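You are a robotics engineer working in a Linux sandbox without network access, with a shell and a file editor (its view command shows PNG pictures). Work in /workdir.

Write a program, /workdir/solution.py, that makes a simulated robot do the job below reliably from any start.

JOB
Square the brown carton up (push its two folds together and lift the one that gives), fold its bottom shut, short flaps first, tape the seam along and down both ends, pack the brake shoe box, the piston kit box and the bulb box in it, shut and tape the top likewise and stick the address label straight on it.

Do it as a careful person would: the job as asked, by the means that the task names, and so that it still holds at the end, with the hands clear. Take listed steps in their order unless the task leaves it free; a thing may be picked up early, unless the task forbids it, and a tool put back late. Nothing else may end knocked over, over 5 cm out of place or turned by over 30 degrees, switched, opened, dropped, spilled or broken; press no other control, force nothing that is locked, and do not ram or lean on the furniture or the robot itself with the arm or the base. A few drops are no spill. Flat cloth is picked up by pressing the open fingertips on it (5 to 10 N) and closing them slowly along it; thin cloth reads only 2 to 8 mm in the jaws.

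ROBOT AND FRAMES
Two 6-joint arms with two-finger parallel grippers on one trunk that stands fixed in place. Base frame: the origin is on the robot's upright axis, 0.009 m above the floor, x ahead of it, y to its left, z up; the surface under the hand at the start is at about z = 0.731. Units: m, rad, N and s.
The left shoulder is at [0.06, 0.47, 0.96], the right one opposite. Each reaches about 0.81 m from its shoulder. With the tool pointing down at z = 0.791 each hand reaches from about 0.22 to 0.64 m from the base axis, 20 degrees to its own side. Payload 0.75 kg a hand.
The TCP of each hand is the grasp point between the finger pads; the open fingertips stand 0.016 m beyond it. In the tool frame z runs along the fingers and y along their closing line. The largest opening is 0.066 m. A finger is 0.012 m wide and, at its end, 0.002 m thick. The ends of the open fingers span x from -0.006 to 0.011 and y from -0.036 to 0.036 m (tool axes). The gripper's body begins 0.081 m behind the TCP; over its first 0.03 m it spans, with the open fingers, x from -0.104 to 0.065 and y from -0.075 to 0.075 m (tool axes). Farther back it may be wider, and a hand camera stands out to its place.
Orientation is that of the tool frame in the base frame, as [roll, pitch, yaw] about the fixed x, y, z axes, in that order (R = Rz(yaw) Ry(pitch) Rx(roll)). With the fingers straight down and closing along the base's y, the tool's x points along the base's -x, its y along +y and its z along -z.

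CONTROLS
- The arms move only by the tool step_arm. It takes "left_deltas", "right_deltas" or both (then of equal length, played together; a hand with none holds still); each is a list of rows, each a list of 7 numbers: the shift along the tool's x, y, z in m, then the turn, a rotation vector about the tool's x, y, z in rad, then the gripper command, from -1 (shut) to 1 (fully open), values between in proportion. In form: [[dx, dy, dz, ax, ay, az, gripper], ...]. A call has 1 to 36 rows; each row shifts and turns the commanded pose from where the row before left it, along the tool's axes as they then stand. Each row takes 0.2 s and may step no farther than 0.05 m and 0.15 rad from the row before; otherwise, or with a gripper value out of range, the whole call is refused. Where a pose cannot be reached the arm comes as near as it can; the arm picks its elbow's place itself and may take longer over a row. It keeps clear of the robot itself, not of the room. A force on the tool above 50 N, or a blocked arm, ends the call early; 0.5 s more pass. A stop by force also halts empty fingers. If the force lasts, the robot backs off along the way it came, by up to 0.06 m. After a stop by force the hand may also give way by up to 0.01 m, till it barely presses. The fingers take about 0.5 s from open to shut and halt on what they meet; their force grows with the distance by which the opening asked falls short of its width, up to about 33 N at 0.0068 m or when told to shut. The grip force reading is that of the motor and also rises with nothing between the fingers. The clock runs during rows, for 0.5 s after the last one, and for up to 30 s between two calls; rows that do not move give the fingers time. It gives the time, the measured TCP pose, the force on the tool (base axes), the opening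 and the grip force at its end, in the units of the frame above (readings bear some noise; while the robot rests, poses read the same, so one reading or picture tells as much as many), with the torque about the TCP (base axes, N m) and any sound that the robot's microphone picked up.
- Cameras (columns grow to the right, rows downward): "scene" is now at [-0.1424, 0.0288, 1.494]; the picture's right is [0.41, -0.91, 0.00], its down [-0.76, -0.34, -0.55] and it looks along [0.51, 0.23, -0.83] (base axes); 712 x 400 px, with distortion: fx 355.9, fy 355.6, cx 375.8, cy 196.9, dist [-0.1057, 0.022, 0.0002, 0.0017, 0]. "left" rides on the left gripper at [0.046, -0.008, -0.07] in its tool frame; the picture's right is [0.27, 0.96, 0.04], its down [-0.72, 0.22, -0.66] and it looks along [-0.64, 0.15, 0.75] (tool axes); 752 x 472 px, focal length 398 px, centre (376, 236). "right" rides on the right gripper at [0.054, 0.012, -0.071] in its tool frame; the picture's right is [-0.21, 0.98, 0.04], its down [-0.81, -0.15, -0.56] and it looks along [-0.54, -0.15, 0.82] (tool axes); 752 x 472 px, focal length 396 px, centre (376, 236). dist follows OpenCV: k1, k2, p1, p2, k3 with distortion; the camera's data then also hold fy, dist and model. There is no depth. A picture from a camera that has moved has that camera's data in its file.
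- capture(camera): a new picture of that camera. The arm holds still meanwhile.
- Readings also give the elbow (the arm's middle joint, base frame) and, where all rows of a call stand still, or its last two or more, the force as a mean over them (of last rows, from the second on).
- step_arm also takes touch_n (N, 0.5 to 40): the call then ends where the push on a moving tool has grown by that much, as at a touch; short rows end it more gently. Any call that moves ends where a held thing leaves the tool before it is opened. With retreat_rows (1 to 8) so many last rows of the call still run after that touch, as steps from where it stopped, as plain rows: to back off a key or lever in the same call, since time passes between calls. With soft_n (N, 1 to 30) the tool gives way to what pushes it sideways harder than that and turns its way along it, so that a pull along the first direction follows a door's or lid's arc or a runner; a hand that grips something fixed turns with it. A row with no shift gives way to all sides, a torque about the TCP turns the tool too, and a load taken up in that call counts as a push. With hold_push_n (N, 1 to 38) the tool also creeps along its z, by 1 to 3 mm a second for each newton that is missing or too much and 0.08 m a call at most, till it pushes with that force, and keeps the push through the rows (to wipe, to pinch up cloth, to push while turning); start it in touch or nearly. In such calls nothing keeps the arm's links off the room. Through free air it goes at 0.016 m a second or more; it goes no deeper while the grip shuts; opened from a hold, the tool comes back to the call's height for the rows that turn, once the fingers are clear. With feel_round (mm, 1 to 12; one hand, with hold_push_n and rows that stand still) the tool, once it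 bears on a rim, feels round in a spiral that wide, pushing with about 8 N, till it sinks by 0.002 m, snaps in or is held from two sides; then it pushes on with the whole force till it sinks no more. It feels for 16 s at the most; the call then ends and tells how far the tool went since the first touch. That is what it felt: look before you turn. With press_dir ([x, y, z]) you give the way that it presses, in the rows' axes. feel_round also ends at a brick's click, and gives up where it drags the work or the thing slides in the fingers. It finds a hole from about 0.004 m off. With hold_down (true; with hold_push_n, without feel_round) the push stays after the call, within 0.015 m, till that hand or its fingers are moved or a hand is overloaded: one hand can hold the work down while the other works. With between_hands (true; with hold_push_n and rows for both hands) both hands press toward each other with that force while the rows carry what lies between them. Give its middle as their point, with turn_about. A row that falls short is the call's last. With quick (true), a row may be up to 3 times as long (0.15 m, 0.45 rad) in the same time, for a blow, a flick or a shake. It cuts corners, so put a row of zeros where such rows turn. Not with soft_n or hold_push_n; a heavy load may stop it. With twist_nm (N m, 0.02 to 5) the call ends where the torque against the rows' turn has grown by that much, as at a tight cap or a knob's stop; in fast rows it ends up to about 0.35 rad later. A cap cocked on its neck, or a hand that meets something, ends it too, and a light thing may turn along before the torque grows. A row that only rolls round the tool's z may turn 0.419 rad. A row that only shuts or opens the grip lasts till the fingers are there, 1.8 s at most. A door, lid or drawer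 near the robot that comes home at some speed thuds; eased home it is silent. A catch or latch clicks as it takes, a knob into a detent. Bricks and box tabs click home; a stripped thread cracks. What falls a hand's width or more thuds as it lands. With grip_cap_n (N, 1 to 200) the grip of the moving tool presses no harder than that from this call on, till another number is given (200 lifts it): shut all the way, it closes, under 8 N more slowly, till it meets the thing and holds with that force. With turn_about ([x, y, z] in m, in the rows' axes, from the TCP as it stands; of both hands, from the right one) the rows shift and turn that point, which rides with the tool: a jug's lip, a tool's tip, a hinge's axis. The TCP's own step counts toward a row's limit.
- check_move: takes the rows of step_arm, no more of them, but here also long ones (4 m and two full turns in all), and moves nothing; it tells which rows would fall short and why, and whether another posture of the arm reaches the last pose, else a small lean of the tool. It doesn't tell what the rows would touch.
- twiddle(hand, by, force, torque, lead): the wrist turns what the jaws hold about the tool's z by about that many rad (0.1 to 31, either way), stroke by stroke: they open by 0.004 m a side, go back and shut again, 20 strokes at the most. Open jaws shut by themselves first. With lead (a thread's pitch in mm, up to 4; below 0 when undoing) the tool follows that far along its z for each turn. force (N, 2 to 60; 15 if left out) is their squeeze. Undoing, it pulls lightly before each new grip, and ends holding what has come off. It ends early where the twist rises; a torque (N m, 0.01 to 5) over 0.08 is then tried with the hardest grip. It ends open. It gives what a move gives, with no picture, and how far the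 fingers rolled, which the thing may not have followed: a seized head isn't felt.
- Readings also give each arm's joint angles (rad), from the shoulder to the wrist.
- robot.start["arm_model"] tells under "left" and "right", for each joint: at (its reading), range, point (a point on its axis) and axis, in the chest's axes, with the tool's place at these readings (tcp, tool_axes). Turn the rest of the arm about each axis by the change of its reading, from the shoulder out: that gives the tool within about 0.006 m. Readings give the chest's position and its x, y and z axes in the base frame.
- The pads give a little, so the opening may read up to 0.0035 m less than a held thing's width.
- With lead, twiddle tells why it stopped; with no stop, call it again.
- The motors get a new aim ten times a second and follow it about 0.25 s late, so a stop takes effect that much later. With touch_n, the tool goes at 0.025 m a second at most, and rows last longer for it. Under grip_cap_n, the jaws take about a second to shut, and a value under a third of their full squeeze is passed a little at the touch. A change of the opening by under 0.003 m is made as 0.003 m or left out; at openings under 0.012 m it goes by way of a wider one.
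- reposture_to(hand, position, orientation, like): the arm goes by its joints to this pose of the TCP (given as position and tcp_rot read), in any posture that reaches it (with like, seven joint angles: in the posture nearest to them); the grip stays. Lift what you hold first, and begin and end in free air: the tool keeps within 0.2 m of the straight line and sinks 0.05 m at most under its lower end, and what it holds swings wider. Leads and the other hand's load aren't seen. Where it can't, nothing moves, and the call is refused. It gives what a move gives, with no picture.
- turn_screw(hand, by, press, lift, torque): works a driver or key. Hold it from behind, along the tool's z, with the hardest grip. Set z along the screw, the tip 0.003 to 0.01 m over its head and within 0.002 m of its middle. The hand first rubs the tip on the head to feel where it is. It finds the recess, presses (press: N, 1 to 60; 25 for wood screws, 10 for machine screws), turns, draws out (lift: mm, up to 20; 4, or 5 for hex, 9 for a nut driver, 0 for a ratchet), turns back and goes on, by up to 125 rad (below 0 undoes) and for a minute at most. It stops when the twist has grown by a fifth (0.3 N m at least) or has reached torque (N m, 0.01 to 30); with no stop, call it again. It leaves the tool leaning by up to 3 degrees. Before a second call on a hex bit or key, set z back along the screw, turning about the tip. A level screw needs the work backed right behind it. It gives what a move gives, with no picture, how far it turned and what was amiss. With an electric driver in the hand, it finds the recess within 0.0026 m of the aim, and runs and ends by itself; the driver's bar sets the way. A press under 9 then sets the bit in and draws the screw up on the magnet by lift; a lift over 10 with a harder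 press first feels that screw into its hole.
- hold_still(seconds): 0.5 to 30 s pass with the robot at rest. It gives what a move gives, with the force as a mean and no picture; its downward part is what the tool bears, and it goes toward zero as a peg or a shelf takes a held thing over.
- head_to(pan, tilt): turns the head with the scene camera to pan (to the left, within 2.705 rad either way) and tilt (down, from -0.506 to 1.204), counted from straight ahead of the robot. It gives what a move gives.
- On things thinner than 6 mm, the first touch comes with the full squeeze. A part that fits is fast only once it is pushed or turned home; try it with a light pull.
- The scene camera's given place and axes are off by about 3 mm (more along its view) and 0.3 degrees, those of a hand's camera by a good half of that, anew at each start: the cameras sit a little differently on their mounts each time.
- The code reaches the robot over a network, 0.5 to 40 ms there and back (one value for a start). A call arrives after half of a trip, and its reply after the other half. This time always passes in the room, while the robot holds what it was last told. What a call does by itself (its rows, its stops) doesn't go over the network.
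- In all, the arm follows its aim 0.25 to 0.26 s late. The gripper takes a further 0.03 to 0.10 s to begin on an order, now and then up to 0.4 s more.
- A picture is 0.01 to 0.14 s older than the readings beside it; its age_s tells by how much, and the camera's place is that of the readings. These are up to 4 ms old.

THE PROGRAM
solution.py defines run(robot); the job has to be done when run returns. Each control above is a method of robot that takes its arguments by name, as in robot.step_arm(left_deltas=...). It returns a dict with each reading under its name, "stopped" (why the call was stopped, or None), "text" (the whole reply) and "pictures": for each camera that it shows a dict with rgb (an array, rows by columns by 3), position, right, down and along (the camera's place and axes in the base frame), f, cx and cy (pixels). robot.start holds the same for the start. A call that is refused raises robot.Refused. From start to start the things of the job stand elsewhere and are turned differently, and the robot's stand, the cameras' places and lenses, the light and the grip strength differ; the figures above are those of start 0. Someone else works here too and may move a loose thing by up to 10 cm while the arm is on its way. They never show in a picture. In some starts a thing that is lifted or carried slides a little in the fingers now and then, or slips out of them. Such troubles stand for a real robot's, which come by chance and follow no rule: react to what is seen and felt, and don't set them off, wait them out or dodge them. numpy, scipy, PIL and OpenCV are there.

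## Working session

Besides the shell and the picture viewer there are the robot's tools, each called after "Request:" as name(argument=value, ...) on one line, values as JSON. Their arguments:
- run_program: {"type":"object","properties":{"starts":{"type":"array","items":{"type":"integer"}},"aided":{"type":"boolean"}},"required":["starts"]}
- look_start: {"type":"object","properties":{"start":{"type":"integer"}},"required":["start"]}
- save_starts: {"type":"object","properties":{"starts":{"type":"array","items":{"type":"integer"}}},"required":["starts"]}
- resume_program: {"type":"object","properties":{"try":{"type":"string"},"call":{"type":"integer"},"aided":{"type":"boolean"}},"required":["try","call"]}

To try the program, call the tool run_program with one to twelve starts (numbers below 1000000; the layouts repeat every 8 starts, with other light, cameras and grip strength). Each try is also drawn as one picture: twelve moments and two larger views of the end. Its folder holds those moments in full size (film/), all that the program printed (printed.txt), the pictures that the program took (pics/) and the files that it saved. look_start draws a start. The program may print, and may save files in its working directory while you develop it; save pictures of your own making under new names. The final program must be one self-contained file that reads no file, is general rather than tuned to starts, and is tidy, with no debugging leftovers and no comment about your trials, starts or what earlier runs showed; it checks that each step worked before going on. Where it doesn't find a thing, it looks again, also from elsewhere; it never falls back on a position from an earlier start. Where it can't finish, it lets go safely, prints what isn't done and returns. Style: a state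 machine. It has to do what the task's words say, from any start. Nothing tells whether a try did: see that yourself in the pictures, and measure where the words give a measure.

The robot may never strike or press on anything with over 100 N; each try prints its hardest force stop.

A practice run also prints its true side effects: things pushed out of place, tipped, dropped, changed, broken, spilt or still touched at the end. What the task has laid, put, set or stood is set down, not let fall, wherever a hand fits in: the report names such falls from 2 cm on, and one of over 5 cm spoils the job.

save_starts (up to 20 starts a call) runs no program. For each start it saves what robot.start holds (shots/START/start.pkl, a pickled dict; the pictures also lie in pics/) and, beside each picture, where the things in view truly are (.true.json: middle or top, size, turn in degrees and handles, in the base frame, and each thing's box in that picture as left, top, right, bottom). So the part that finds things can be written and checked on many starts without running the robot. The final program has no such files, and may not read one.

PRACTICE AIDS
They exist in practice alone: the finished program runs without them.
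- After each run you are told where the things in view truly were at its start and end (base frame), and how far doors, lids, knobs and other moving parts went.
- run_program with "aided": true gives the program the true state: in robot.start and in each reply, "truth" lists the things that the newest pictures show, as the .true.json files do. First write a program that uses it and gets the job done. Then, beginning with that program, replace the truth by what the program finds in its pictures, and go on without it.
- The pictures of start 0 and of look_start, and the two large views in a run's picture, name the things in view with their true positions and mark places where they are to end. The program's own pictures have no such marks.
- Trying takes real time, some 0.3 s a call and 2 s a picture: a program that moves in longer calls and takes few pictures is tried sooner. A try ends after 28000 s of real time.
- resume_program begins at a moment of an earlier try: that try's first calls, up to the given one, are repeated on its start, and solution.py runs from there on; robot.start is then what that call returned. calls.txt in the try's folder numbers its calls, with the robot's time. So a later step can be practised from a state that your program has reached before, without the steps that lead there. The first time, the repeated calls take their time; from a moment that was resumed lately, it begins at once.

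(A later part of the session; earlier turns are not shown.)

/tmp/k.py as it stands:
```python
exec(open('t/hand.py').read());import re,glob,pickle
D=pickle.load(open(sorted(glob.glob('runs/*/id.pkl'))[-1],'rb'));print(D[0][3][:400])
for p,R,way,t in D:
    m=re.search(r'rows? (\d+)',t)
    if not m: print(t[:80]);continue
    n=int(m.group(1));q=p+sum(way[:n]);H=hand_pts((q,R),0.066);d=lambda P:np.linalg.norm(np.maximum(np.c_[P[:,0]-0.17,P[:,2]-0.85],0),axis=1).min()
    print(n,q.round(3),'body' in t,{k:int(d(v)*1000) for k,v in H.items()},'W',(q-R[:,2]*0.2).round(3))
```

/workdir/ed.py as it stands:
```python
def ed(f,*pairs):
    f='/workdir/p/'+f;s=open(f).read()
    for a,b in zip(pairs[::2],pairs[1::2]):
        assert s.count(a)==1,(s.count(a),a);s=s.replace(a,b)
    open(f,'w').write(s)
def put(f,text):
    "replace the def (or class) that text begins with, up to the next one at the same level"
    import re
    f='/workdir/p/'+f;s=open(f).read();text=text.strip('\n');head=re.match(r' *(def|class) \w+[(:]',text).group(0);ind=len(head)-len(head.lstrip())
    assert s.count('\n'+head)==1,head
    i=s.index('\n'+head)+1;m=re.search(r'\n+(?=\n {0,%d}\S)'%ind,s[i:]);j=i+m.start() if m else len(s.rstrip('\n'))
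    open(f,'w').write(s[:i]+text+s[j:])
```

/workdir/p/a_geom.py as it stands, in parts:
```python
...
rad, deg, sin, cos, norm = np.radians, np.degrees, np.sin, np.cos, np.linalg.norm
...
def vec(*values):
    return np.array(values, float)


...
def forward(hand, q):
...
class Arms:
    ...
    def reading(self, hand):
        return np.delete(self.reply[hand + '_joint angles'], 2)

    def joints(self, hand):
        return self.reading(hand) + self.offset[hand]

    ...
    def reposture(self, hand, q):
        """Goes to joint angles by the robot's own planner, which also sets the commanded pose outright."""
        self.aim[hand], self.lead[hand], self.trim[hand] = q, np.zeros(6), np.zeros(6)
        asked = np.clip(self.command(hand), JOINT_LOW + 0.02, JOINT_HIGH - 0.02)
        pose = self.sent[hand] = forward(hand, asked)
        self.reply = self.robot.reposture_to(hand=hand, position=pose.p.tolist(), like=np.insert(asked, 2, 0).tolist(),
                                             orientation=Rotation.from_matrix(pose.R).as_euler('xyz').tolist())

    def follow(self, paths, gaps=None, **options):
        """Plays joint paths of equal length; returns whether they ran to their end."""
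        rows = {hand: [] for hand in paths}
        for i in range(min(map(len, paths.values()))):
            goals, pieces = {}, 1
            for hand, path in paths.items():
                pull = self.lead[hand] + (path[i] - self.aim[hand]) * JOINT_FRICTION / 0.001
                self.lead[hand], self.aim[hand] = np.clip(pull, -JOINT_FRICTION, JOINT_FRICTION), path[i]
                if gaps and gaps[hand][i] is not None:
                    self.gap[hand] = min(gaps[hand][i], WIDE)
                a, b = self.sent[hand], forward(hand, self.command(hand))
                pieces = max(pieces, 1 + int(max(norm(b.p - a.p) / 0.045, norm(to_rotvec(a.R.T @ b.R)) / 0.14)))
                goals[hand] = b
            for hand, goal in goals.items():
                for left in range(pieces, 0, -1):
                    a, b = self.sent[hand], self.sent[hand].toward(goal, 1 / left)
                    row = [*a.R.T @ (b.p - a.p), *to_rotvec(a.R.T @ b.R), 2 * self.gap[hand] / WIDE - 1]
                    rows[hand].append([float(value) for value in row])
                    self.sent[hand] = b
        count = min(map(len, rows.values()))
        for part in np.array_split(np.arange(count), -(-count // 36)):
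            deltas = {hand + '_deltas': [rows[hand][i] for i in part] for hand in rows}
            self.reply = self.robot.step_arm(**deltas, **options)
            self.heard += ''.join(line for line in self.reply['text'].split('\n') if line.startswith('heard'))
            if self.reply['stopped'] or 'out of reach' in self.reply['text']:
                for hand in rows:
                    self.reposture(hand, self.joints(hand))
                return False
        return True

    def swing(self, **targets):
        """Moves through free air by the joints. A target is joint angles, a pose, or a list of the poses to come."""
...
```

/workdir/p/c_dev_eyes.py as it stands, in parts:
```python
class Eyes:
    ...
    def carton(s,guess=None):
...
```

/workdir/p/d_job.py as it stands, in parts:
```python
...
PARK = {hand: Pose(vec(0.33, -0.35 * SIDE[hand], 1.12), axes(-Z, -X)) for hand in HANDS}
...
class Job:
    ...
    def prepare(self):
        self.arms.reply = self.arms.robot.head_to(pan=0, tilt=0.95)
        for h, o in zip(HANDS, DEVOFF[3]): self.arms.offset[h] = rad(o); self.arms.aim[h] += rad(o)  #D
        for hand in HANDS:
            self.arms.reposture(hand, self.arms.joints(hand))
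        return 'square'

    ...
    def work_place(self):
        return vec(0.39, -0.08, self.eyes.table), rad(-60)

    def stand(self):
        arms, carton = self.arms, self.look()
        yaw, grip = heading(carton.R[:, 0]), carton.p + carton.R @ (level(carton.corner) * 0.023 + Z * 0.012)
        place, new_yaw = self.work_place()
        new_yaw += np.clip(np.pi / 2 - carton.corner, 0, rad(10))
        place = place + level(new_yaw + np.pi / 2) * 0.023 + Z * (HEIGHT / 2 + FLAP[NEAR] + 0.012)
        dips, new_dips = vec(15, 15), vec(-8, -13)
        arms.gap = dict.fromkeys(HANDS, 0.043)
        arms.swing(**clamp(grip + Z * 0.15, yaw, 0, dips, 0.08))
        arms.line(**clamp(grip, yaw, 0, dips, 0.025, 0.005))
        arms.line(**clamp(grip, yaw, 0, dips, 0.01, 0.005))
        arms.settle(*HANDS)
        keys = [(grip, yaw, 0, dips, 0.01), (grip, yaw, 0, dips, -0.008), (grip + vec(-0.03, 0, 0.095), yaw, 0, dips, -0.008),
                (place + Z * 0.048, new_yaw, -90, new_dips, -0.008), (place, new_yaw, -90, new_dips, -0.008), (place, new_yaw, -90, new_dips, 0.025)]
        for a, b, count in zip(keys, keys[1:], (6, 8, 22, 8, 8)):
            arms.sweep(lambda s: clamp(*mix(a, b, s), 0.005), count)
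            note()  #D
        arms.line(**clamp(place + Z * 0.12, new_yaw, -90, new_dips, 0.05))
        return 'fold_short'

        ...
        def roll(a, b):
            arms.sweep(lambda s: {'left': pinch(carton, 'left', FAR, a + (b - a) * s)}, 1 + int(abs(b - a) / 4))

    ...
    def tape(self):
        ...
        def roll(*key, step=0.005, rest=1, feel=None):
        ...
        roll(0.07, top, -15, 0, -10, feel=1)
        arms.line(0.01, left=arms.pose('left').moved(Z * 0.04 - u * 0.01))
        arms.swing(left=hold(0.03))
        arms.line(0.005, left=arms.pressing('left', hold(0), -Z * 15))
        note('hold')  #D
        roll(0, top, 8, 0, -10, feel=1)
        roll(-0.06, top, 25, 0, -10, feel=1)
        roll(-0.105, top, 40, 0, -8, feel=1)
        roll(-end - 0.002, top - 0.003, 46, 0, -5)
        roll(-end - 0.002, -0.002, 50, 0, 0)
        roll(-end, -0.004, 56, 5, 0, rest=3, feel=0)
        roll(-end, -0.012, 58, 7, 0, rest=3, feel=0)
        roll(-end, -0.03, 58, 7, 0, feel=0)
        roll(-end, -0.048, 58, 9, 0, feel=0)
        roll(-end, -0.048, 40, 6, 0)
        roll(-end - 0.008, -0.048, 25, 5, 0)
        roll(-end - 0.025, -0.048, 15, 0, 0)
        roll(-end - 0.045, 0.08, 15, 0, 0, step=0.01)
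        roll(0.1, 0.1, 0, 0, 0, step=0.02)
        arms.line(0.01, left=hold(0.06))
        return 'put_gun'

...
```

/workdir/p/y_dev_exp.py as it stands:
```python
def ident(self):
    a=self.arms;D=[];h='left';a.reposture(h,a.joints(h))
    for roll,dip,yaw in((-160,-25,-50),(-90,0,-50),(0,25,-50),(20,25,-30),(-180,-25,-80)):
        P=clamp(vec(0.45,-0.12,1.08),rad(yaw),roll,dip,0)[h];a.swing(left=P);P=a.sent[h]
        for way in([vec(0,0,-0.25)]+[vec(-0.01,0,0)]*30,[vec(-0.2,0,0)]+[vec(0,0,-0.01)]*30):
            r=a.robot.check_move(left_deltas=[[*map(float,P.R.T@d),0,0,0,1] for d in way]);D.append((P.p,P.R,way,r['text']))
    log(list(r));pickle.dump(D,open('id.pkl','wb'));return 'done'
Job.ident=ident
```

```bash
cd /workdir && cat > /tmp/e.py <<'E'
from ed import *
ed('y_dev_exp.py',"a.reposture(h,a.joints(h))","a.reposture(h,a.joints(h));a.swing(right=PARK['right'])")
ed('a_geom.py','''                for hand in rows:
                    self.reposture(hand, self.joints(hand))
''','''                for hand in rows:
                    self.take_up(hand)
''','''    def follow(self''','''    def take_up(self, hand):
        """Takes up the command where the arm stands."""
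        try:
            self.reposture(hand, self.joints(hand))
        except self.robot.Refused:
            self.sent[hand] = forward(hand, self.reading(hand))

    def follow(self''')
ed('d_job.py','self.arms.reposture(hand, self.arms.joints(hand))','self.arms.take_up(hand)')
E
PYTHONPATH=. python3 /tmp/e.py; ./mk2 -state ident -w none
```

```text
(no output)
```

Request:
run_program(starts=[3], aided=true)

```text
start 3: the program ran to its end; ended at 41 s after 23 calls; force stops 0; side effects: none; picture: runs/065_start3/film.png
truly, at the start (base frame, m): brown carton middle [0.428, 0.043, 0.735], turned -87.0 degrees; brake shoe box middle [0.302, 0.265, 0.755], turned -77.0 degrees; brown carton inside top [0.383, 0.041, 0.811], turned -87.0 degrees; piston kit box middle [0.388, 0.317, 0.757], turned -77.0 degrees; bulb box middle [0.465, 0.276, 0.753], turned -92.0 degrees; address label middle [0.573, 0.283, 0.808], turned -82.0 degrees; label feeder middle [0.598, 0.287, 0.77], turned -82.0 degrees; brown carton left bottom flap middle [0.341, 0.074, 0.741], turned to 0.0 degrees (shut 90.0, open 0.0); brown carton front bottom flap middle [0.339, 0.038, 0.735], turned to 0.0 degrees (shut 90.0, open 0.0); brown carton back bottom flap middle [0.348, -0.111, 0.744], turned to 0.0 degrees (shut 90.0, open 0.0); brown carton left wall middle [0.426, 0.078, 0.741], turned to 2.0 degrees (shut 90.0, open 0.0); brown carton back wall middle [0.436, -0.106, 0.744], turned to 178.0 degrees (shut 90.0, open 0.0); brown carton left top flap middle [0.511, 0.083, 0.741], turned to 0.0 degrees (shut 90.0, open 0.0); brown carton front top flap middle [0.517, 0.048, 0.735], turned to 0.0 degrees (shut 90.0, open 0.0); brown carton back top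 flap middle [0.525, -0.101, 0.744], turned to 0.0 degrees (shut 90.0, open 0.0)
truly, at the end (base frame, m): brown carton middle [0.428, 0.043, 0.735], turned -87.0 degrees; brake shoe box middle [0.302, 0.265, 0.755], turned -77.0 degrees; brown carton inside top [0.383, 0.041, 0.811], turned -87.0 degrees; piston kit box middle [0.388, 0.317, 0.757], turned -77.0 degrees; bulb box middle [0.465, 0.276, 0.753], turned -92.0 degrees; address label middle [0.573, 0.283, 0.808], turned -82.0 degrees; brown carton left wall middle [0.426, 0.078, 0.741], turned to 2.0 degrees (shut 90.0, open 0.0); brown carton left bottom flap middle [0.341, 0.074, 0.741], turned to 0.0 degrees (shut 90.0, open 0.0); brown carton back wall middle [0.436, -0.106, 0.744], turned to 178.0 degrees (shut 90.0, open 0.0); brown carton front bottom flap middle [0.339, 0.038, 0.735], turned to 0.0 degrees (shut 90.0, open 0.0); brown carton left top flap middle [0.511, 0.083, 0.741], turned to 0.0 degrees (shut 90.0, open 0.0); brown carton front top flap middle [0.517, 0.048, 0.735], turned to 0.0 degrees (shut 90.0, open 0.0); brown carton back bottom flap middle [0.348, -0.111, 0.744], turned to 0.0 degrees (shut 90.0, open 0.0); brown carton back top flap middle [0.525, -0.101, 0.744], turned to 0.0 degrees (shut 90.0, open 0.0); brown carton right wall middle [0.438, -0.142, 0.737], turned to 2.0 degrees (shut 90.0, open 0.0); carton leaflet middle [0.701, -0.019, 0.866], turned -90.0 degrees
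truly, parts that move: brown carton left bottom flap turns from 90 (shut) to 0 (open) degrees: 0 at the start, 0 to 0 on the way, 0 at the end; brown carton front bottom flap turns from 90 (shut) to 0 (open) degrees: 0 at the start, 0 to 0 on the way, 0 at the end; brown carton back bottom flap turns from 90 (shut) to 0 (open) degrees: 0 at the start, 0 to 0 on the way, 0 at the end; brown carton left wall turns from 90 (shut) to 0 (open) degrees: 2 at the start, 2 to 2 on the way, 2 at the end; brown carton back wall turns from 90 (shut) to 0 (open) degrees: 178 at the start, 178 to 178 on the way, 178 at the end; brown carton left top flap turns from 90 (shut) to 0 (open) degrees: 0 at the start, 0 to 0 on the way, 0 at the end; brown carton front top flap turns from 90 (shut) to 0 (open) degrees: 0 at the start, 0 to 0 on the way, 0 at the end; brown carton back top flap turns from 90 (shut) to 0 (open) degrees: 0 at the start, 0 to 0 on the way, 0 at the end
```

```bash
cd /workdir && ./L | cut -c1-200; python3 /tmp/k.py
```

```text
== 0 ident call 0 t=0
['stopped', 'text', 'left hand would fall short', 'truth', 'pictures']
== 1 done call 23 t=41
left hand would fall short: row 8, 9, 10, 11, 12, 13, 14, 15, 16, 17, 18, 19, 20, 21, 22, 23, 24, 25, 26, 27, 28, 29, 30, 31 (row 8: the arm would meet the robot's body; short by 0.006 m and 0.0 rad; no clear posture reaches the last pose from here)
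8 [ 0.292 -0.021  0.844] True {'f+': 26, 'f-': 93, 'rail': 0, 'cam': 59, 'wrist': 6, 'block': 1} W [0.154 0.102 0.919]
22 [ 0.162 -0.021  0.884] True {'f+': 12, 'f-': 40, 'rail': 23, 'cam': 74, 'wrist': 27, 'block': 0} W [0.024 0.102 0.959]
5 [ 0.33  -0.015  0.836] True {'f+': 91, 'f-': 92, 'rail': 74, 'cam': 49, 'wrist': 0, 'block': 98} W [0.201 0.137 0.833]
19 [ 0.17  -0.015  0.906] True {'f+': 0, 'f-': 87, 'rail': 0, 'cam': 32, 'wrist': 25, 'block': 28} W [0.041 0.137 0.903]
every row is in reach
27 [ 0.165 -0.017  0.858] True {'f+': 0, 'f-': 0, 'rail': 15, 'cam': 0, 'wrist': 18, 'block': 88} W [0.046 0.125 0.934]
8 [ 0.265 -0.058  0.852] True {'f+': 44, 'f-': 0, 'rail': 0, 'cam': 0, 'wrist': 6, 'block': 72} W [0.093 0.009 0.928]
26 [ 0.135 -0.058  0.852] True {'f+': 0, 'f-': 0, 'rail': 0, 'cam': 0, 'wrist': 6, 'block': 72} W [-0.037  0.009  0.928]
21 [0.224 0.015 0.857] True {'f+': 1, 'f-': 75, 'rail': 20, 'cam': 60, 'wrist': 12, 'block': 0} W [0.189 0.196 0.935]
23 [0.224 0.015 0.887] True {'f+': 30, 'f-': 83, 'rail': 50, 'cam': 89, 'wrist': 39, 'block': 0} W [0.189 0.196 0.965]
```

```bash
cd /workdir && rm p/y_dev_exp.py && cat > /tmp/e.py <<'E'
from ed import *
ed('d_job.py','''        new_yaw += np.clip(np.pi / 2 - carton.corner, 0, rad(10))
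''','','vec(0.39, -0.08, self.eyes.table), rad(-60)','vec(0.395, -0.09, self.eyes.table), rad(-63)',
'''        roll(-end - 0.002, top - 0.003, 46, 0, -5)
        roll(-end - 0.002, -0.002, 50, 0, 0)
        roll(-end, -0.004, 56, 5, 0, rest=3, feel=0)
        roll(-end, -0.012, 58, 7, 0, rest=3, feel=0)
        roll(-end, -0.03, 58, 7, 0, feel=0)
        roll(-end, -0.048, 58, 9, 0, feel=0)
        roll(-end, -0.048, 40, 6, 0)
        roll(-end - 0.008, -0.048, 25, 5, 0)
        roll(-end - 0.025, -0.048, 15, 0, 0)
        roll(-end - 0.045, 0.08, 15, 0, 0, step=0.01)
''','''        roll(-end - 0.004, top - 0.003, 48, 0, -5)
        roll(-end - 0.004, -0.015, 56, 0, 0)
        roll(-end, -0.017, 56, 5, 0, rest=3, feel=0)
        roll(-end, -0.017, 56, 6, 0, rest=3, feel=0)
        roll(-end, -0.055, 56, 6, 0)
        roll(-end, -0.055, 35, 6, 0)
        roll(-end - 0.025, -0.05, 25, 0, 0)
        roll(-end - 0.04, 0.06, 15, 0, 0, step=0.012)
''')
E
PYTHONPATH=. python3 /tmp/e.py; ./mk2 -r 060 -i 2 && python3 t/dry2.py
```

```text
resume 060_start3 call 24 stand
tape call 125 left limit/jump 8 [40. 51. 34. 36. 96.  2.] 0.012
tape call 152 left limit/jump 9 [ 40.  53.  23.  37. 103.   7.] 0.003
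put_gun call 155 left limit/jump 3 [ 38.  43.  33.  32. 103.  10.] 0.011
dry ok 186
```

```bash
cd /workdir && ls && wc -l p/*.py && cat p/a_geom.py
```

```text
L
LL
__pycache__
ed.py
exp
mk
mk2
p
pics
runs
shots
solution.py
src
start0
t
  295 p/a_geom.py
   37 p/b_things.py
   17 p/c_dev_eyes.py
  313 p/d_job.py
   53 p/z_dev.py
  715 total
"""Erects, packs, tapes and labels a carton with two arms. Units: m, rad, N; names ending in _deg hold degrees."""
from dataclasses import dataclass, replace

import cv2
import numpy as np
from scipy.ndimage import map_coordinates
from scipy.optimize import least_squares
from scipy.spatial.transform import Rotation

# ---------------------------------------------------------------- geometry

rad, deg, sin, cos, norm = np.radians, np.degrees, np.sin, np.cos, np.linalg.norm
X, Y, Z = np.eye(3)


def vec(*values):
    return np.array(values, float)


def unit(v):
    return v / norm(v)


def turn(axis, angle):
    x, y, z = axis
    k = np.array([[0, -z, y], [z, 0, -x], [-y, x, 0]])
    return np.eye(3) + sin(angle) * k + (1 - cos(angle)) * k @ k


def from_rotvec(v):
    angle = norm(v)
    return turn(v / angle, angle) if angle > 1e-12 else np.eye(3)


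def to_rotvec(R):
    return Rotation.from_matrix(R).as_rotvec()


def wrap(angle, period=2 * np.pi):
    return (angle + period / 2) % period - period / 2


def heading(v):
    return np.arctan2(v[1], v[0])


def level(angle):
    return vec(cos(angle), sin(angle), 0)


def axes(z, x):
    """Tool axes with the fingers along z and the camera on the side of x."""
    z = unit(z)
    x = unit(x - z * (x @ z))
    return np.column_stack([x, np.cross(z, x), z])


def dipped(direction, dip_deg):
    """A level direction, tipped downward."""
    return direction * cos(rad(dip_deg)) - Z * sin(rad(dip_deg))


def mix(a, b, s):
    return [x + (y - x) * s for x, y in zip(a, b)]


@dataclass
class Pose:
    """A frame in the base frame; for a hand, gap is the opening of its jaws (None leaves them)."""
    p: np.ndarray
    R: np.ndarray
    gap: float = None

    def at(self, x, y, z):
        return self.p + self.R @ vec(x, y, z)

    def moved(self, shift):
        return replace(self, p=self.p + shift)

    def back(self, distance):
        return self.moved(-self.R[:, 2] * distance)

    def toward(self, other, s):
        return Pose(self.p + (other.p - self.p) * s, self.R @ from_rotvec(to_rotvec(self.R.T @ other.R) * s), other.gap)


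def fingertips(point, R, gap=None, x=0.004, y=0.0):
    """The hand pose that puts the spot (x, y) of the fingers' end plane on a point."""
    return Pose(point - R @ vec(x, y, 0.016), R, gap)


class Trouble(Exception):
    """A step did not work."""


# ---------------------------------------------------------------- arms

HANDS = ('left', 'right')
SIDE = {'left': -1.0, 'right': 1.0}
SHOULDER = {'left': vec(0.06, 0.47, 0.96), 'right': vec(0.06, -0.47, 0.96)}
UPPER_ARM, FOREARM, HAND, ELBOW_CRANK = 0.30586, 0.3, 0.19974, 0.196
JOINT_LOW = vec(-3.054, -1.815, 0.035, -3.054, -1.8326, -3.054)
JOINT_HIGH = vec(3.054, 1.2217, 3.1067, 3.054, 2.199, 3.054)
JOINT_FRICTION = vec(0.0025, 0.015, 0.006, 0.0025, 0.0035, 0.002)
JOINT_SAG = vec(0, 0.055, 0.012, 0.11, 0.07, 0)
JOINT_STIFFNESS = vec(160, 280, 330, 40, 160, 20)
WIDE = 0.066


def forward(hand, q):
    s = SIDE[hand]
    base = turn(Z, s * q[0])
    forearm = base @ turn(Y, q[1] + q[2])
    R = forearm @ turn(Z, s * q[3]) @ turn(Y, q[4]) @ turn(Z, s * q[5])
    upper = base @ vec(sin(q[1] + ELBOW_CRANK), 0, cos(q[1] + ELBOW_CRANK))
    return Pose(SHOULDER[hand] + upper * UPPER_ARM + forearm[:, 2] * FOREARM + R[:, 2] * HAND, R)


def joint_torques(hand, q, lever, force):
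    """The torques that exert a force at a point given in the tool's axes."""
    point = forward(hand, q).at(*lever)
    return np.array([force @ (forward(hand, q + step).at(*lever) - point) for step in np.eye(6) * 1e-5]) / 1e-5


def spare_reach(hand, pose):
    return UPPER_ARM + FOREARM - norm(pose.at(0, 0, -HAND) - SHOULDER[hand])


def postures(hand, pose):
    """The two sets of joint angles that reach a pose: wrist bent one way or the other."""
    if spare_reach(hand, pose) <= 0:
        raise Trouble(f'the {hand} hand cannot reach {pose.p.round(3)}')
    s, wrist = SIDE[hand], pose.at(0, 0, -HAND) - SHOULDER[hand]
    bend = np.arccos((wrist @ wrist - UPPER_ARM ** 2 - FOREARM ** 2) / (2 * UPPER_ARM * FOREARM))
    lift = np.arctan2(norm(wrist[:2]), wrist[2]) - np.arctan2(FOREARM * sin(bend), UPPER_ARM + FOREARM * cos(bend))
    M = (turn(Z, heading(wrist)) @ turn(Y, lift + bend)).T @ pose.R
    arm = [s * heading(wrist), lift - ELBOW_CRANK, bend + ELBOW_CRANK]
    a, b, c = s * heading(M[:, 2]), np.arccos(np.clip(M[2, 2], -1, 1)), s * np.arctan2(M[2, 1], -M[2, 0])
    return vec(*arm, a, b, c), vec(*arm, wrap(a + np.pi), -b, wrap(c + np.pi))


def joint_room(q):
    return np.min(np.minimum(q - JOINT_LOW, JOINT_HIGH - q))


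def joint_path(hand, q, poses):
    path = []
    for pose in poses:
        q = min(postures(hand, pose), key=lambda option: np.abs(option - q).sum())
        path.append(q)


def best_posture(hand, poses):
    """Joint angles at the first pose from which the others are followed farthest from the joints' ends."""
    poses = poses[:1] + [a.toward(b, s / 6) for a, b in zip(poses, poses[1:]) for s in range(1, 7)]

    def merit(q):
        return min(joint_room(np.unwrap(joint_path(hand, q, poses), axis=0)), 0.5) - 0.05 * abs(q[3])
    return max(postures(hand, poses[0]), key=merit)


class Arms:
    """Moves both arms in true joint angles, allowing for the readings' offsets, friction and sag."""

    def __init__(self, robot):
        self.robot = robot
        self.reply = robot.start
        self.offset, self.lead, self.trim = ({hand: np.zeros(6) for hand in HANDS} for _ in range(3))
        self.aim = {hand: self.joints(hand) for hand in HANDS}
        self.sent = {hand: forward(hand, self.reading(hand)) for hand in HANDS}
        self.gap = {hand: WIDE for hand in HANDS}
        self.heard = ''

    def reading(self, hand):
        return np.delete(self.reply[hand + '_joint angles'], 2)

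    def joints(self, hand):
        return self.reading(hand) + self.offset[hand]

    def pose(self, hand):
        return forward(hand, self.joints(hand))

    def goal(self, hand):
        return forward(hand, self.aim[hand])

    def lag(self, hand):
        """How far the hand stays behind its goal, as when it presses on something."""
        return self.goal(hand).p - self.pose(hand).p

    def width(self, hand):
        return self.reply[hand + '_gripper_width']

    def pressing(self, hand, pose, force, point=None):
        """The goal at which the soft arm, stopped at that pose, presses with that force at a point."""
        q = joint_path(hand, self.aim[hand], [pose])[0]
        lever = vec(0.004, 0, 0.016) if point is None else pose.R.T @ (point - pose.p)
        return replace(forward(hand, q + joint_torques(hand, q, lever, force) / JOINT_STIFFNESS), gap=pose.gap)

    def command(self, hand):
        """The joint readings to ask for so that the arm comes to rest on its aim."""
        sag = JOINT_SAG * joint_torques(hand, self.aim[hand], (0, 0, -0.14), Z)
        return self.aim[hand] - self.offset[hand] + self.lead[hand] + self.trim[hand] + sag

    def reposture(self, hand, q):
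        """Goes to joint angles by the robot's own planner, which also sets the commanded pose outright."""
        self.aim[hand], self.lead[hand], self.trim[hand] = q, np.zeros(6), np.zeros(6)
        asked = np.clip(self.command(hand), JOINT_LOW + 0.02, JOINT_HIGH - 0.02)
        pose = self.sent[hand] = forward(hand, asked)
        self.reply = self.robot.reposture_to(hand=hand, position=pose.p.tolist(), like=np.insert(asked, 2, 0).tolist(),
                                             orientation=Rotation.from_matrix(pose.R).as_euler('xyz').tolist())

    def take_up(self, hand):
        """Takes up the command where the arm stands."""
        try:
            self.reposture(hand, self.joints(hand))
        except self.robot.Refused:
            self.sent[hand] = forward(hand, self.reading(hand))

    def follow(self, paths, gaps=None, **options):
        """Plays joint paths of equal length; returns whether they ran to their end."""
        rows = {hand: [] for hand in paths}
        for i in range(min(map(len, paths.values()))):
            goals, pieces = {}, 1
            for hand, path in paths.items():
                pull = self.lead[hand] + (path[i] - self.aim[hand]) * JOINT_FRICTION / 0.001
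                self.lead[hand], self.aim[hand] = np.clip(pull, -JOINT_FRICTION, JOINT_FRICTION), path[i]
                if gaps and gaps[hand][i] is not None:
                    self.gap[hand] = min(gaps[hand][i], WIDE)
                a, b = self.sent[hand], forward(hand, self.command(hand))
                pieces = max(pieces, 1 + int(max(norm(b.p - a.p) / 0.045, norm(to_rotvec(a.R.T @ b.R)) / 0.14)))
                goals[hand] = b
            for hand, goal in goals.items():
                for left in range(pieces, 0, -1):
                    a, b = self.sent[hand], self.sent[hand].toward(goal, 1 / left)
                    row = [*a.R.T @ (b.p - a.p), *to_rotvec(a.R.T @ b.R), 2 * self.gap[hand] / WIDE - 1]
                    rows[hand].append([float(value) for value in row])
                    self.sent[hand] = b
        count = min(map(len, rows.values()))
        for part in np.array_split(np.arange(count), -(-count // 36)):
            deltas = {hand + '_deltas': [rows[hand][i] for i in part] for hand in rows}
            self.reply = self.robot.step_arm(**deltas, **options)
            self.heard += ''.join(line for line in self.reply['text'].split('\n') if line.startswith('heard'))
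            if self.reply['stopped'] or 'out of reach' in self.reply['text']:
                for hand in rows:
                    self.take_up(hand)
                return False
        return True

    def swing(self, **targets):
        """Moves through free air by the joints. A target is joint angles, a pose, or a list of the poses to come."""
        ends, count = {}, 1
        for hand, target in targets.items():
            target = [target] if isinstance(target, Pose) else target
            if isinstance(target, list):
                self.gap[hand] = self.gap[hand] if target[0].gap is None else target[0].gap
                target = best_posture(hand, target)
            start, self.trim[hand] = self.aim[hand], np.zeros(6)
            if start[4] * target[4] < 0:
                before, after = sorted(np.clip((vec(-0.2, 0.2) - start[4]) / (target[4] - start[4]), 0, 1))
                self.swing(**{hand: start + (target - start) * before})
                self.reposture(hand, start + (target - start) * after)
            change = np.abs(target - self.aim[hand]) / vec(0.07, 0.08, 0.1, 0.13, 0.13, 0.13)
            ends[hand], count = target, max(count, 1 + int(change.max()))
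        shares = [*np.arange(1, count + 1) / (count + 0.3), 1, 1]
        self.follow({hand: [self.aim[hand] + (end - self.aim[hand]) * s for s in shares] for hand, end in ends.items()})

    def sweep(self, poses_at, count, rest=1, **options):
        """Follows poses_at(s), a pose for each moving hand, as s goes from 0 to 1."""
        steps = [poses_at(min(1, i / count)) for i in range(1, count + rest + 1)]
        poses = {hand: [step[hand] for step in steps] for hand in steps[0]}
        return self.follow({hand: joint_path(hand, self.aim[hand], poses[hand]) for hand in poses},
                           {hand: [pose.gap for pose in poses[hand]] for hand in poses}, **options)

    def line(self, step=0.02, left=None, right=None, **options):
        ends = {hand: (self.goal(hand), pose) for hand, pose in zip(HANDS, (left, right)) if pose}
        count = 1 + int(max(max(norm(b.p - a.p) / step, norm(to_rotvec(a.R.T @ b.R)) / 0.08) for a, b in ends.values()))
        return self.sweep(lambda s: {hand: a.toward(b, s) for hand, (a, b) in ends.items()}, count, **options)

    def settle(self, *hands, within=0.0015):
        """In free air, works off what is left between the hands and their goals."""
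        for _ in range(4):
            paths = {hand: [self.aim[hand]] * 2 for hand in hands if norm(self.lag(hand)) > within}
            if not paths:
                return
            for hand in paths:
                self.trim[hand] = np.clip(self.trim[hand] + self.aim[hand] - self.joints(hand), -0.05, 0.05)
                self.aim[hand] = self.joints(hand)
            self.follow(paths)

    def jaws(self, hand, gap, force=200):
        self.follow({hand: [self.aim[hand]] * 4}, {hand: [gap] * 4}, grip_cap_n=force)
        return self.width(hand)
```

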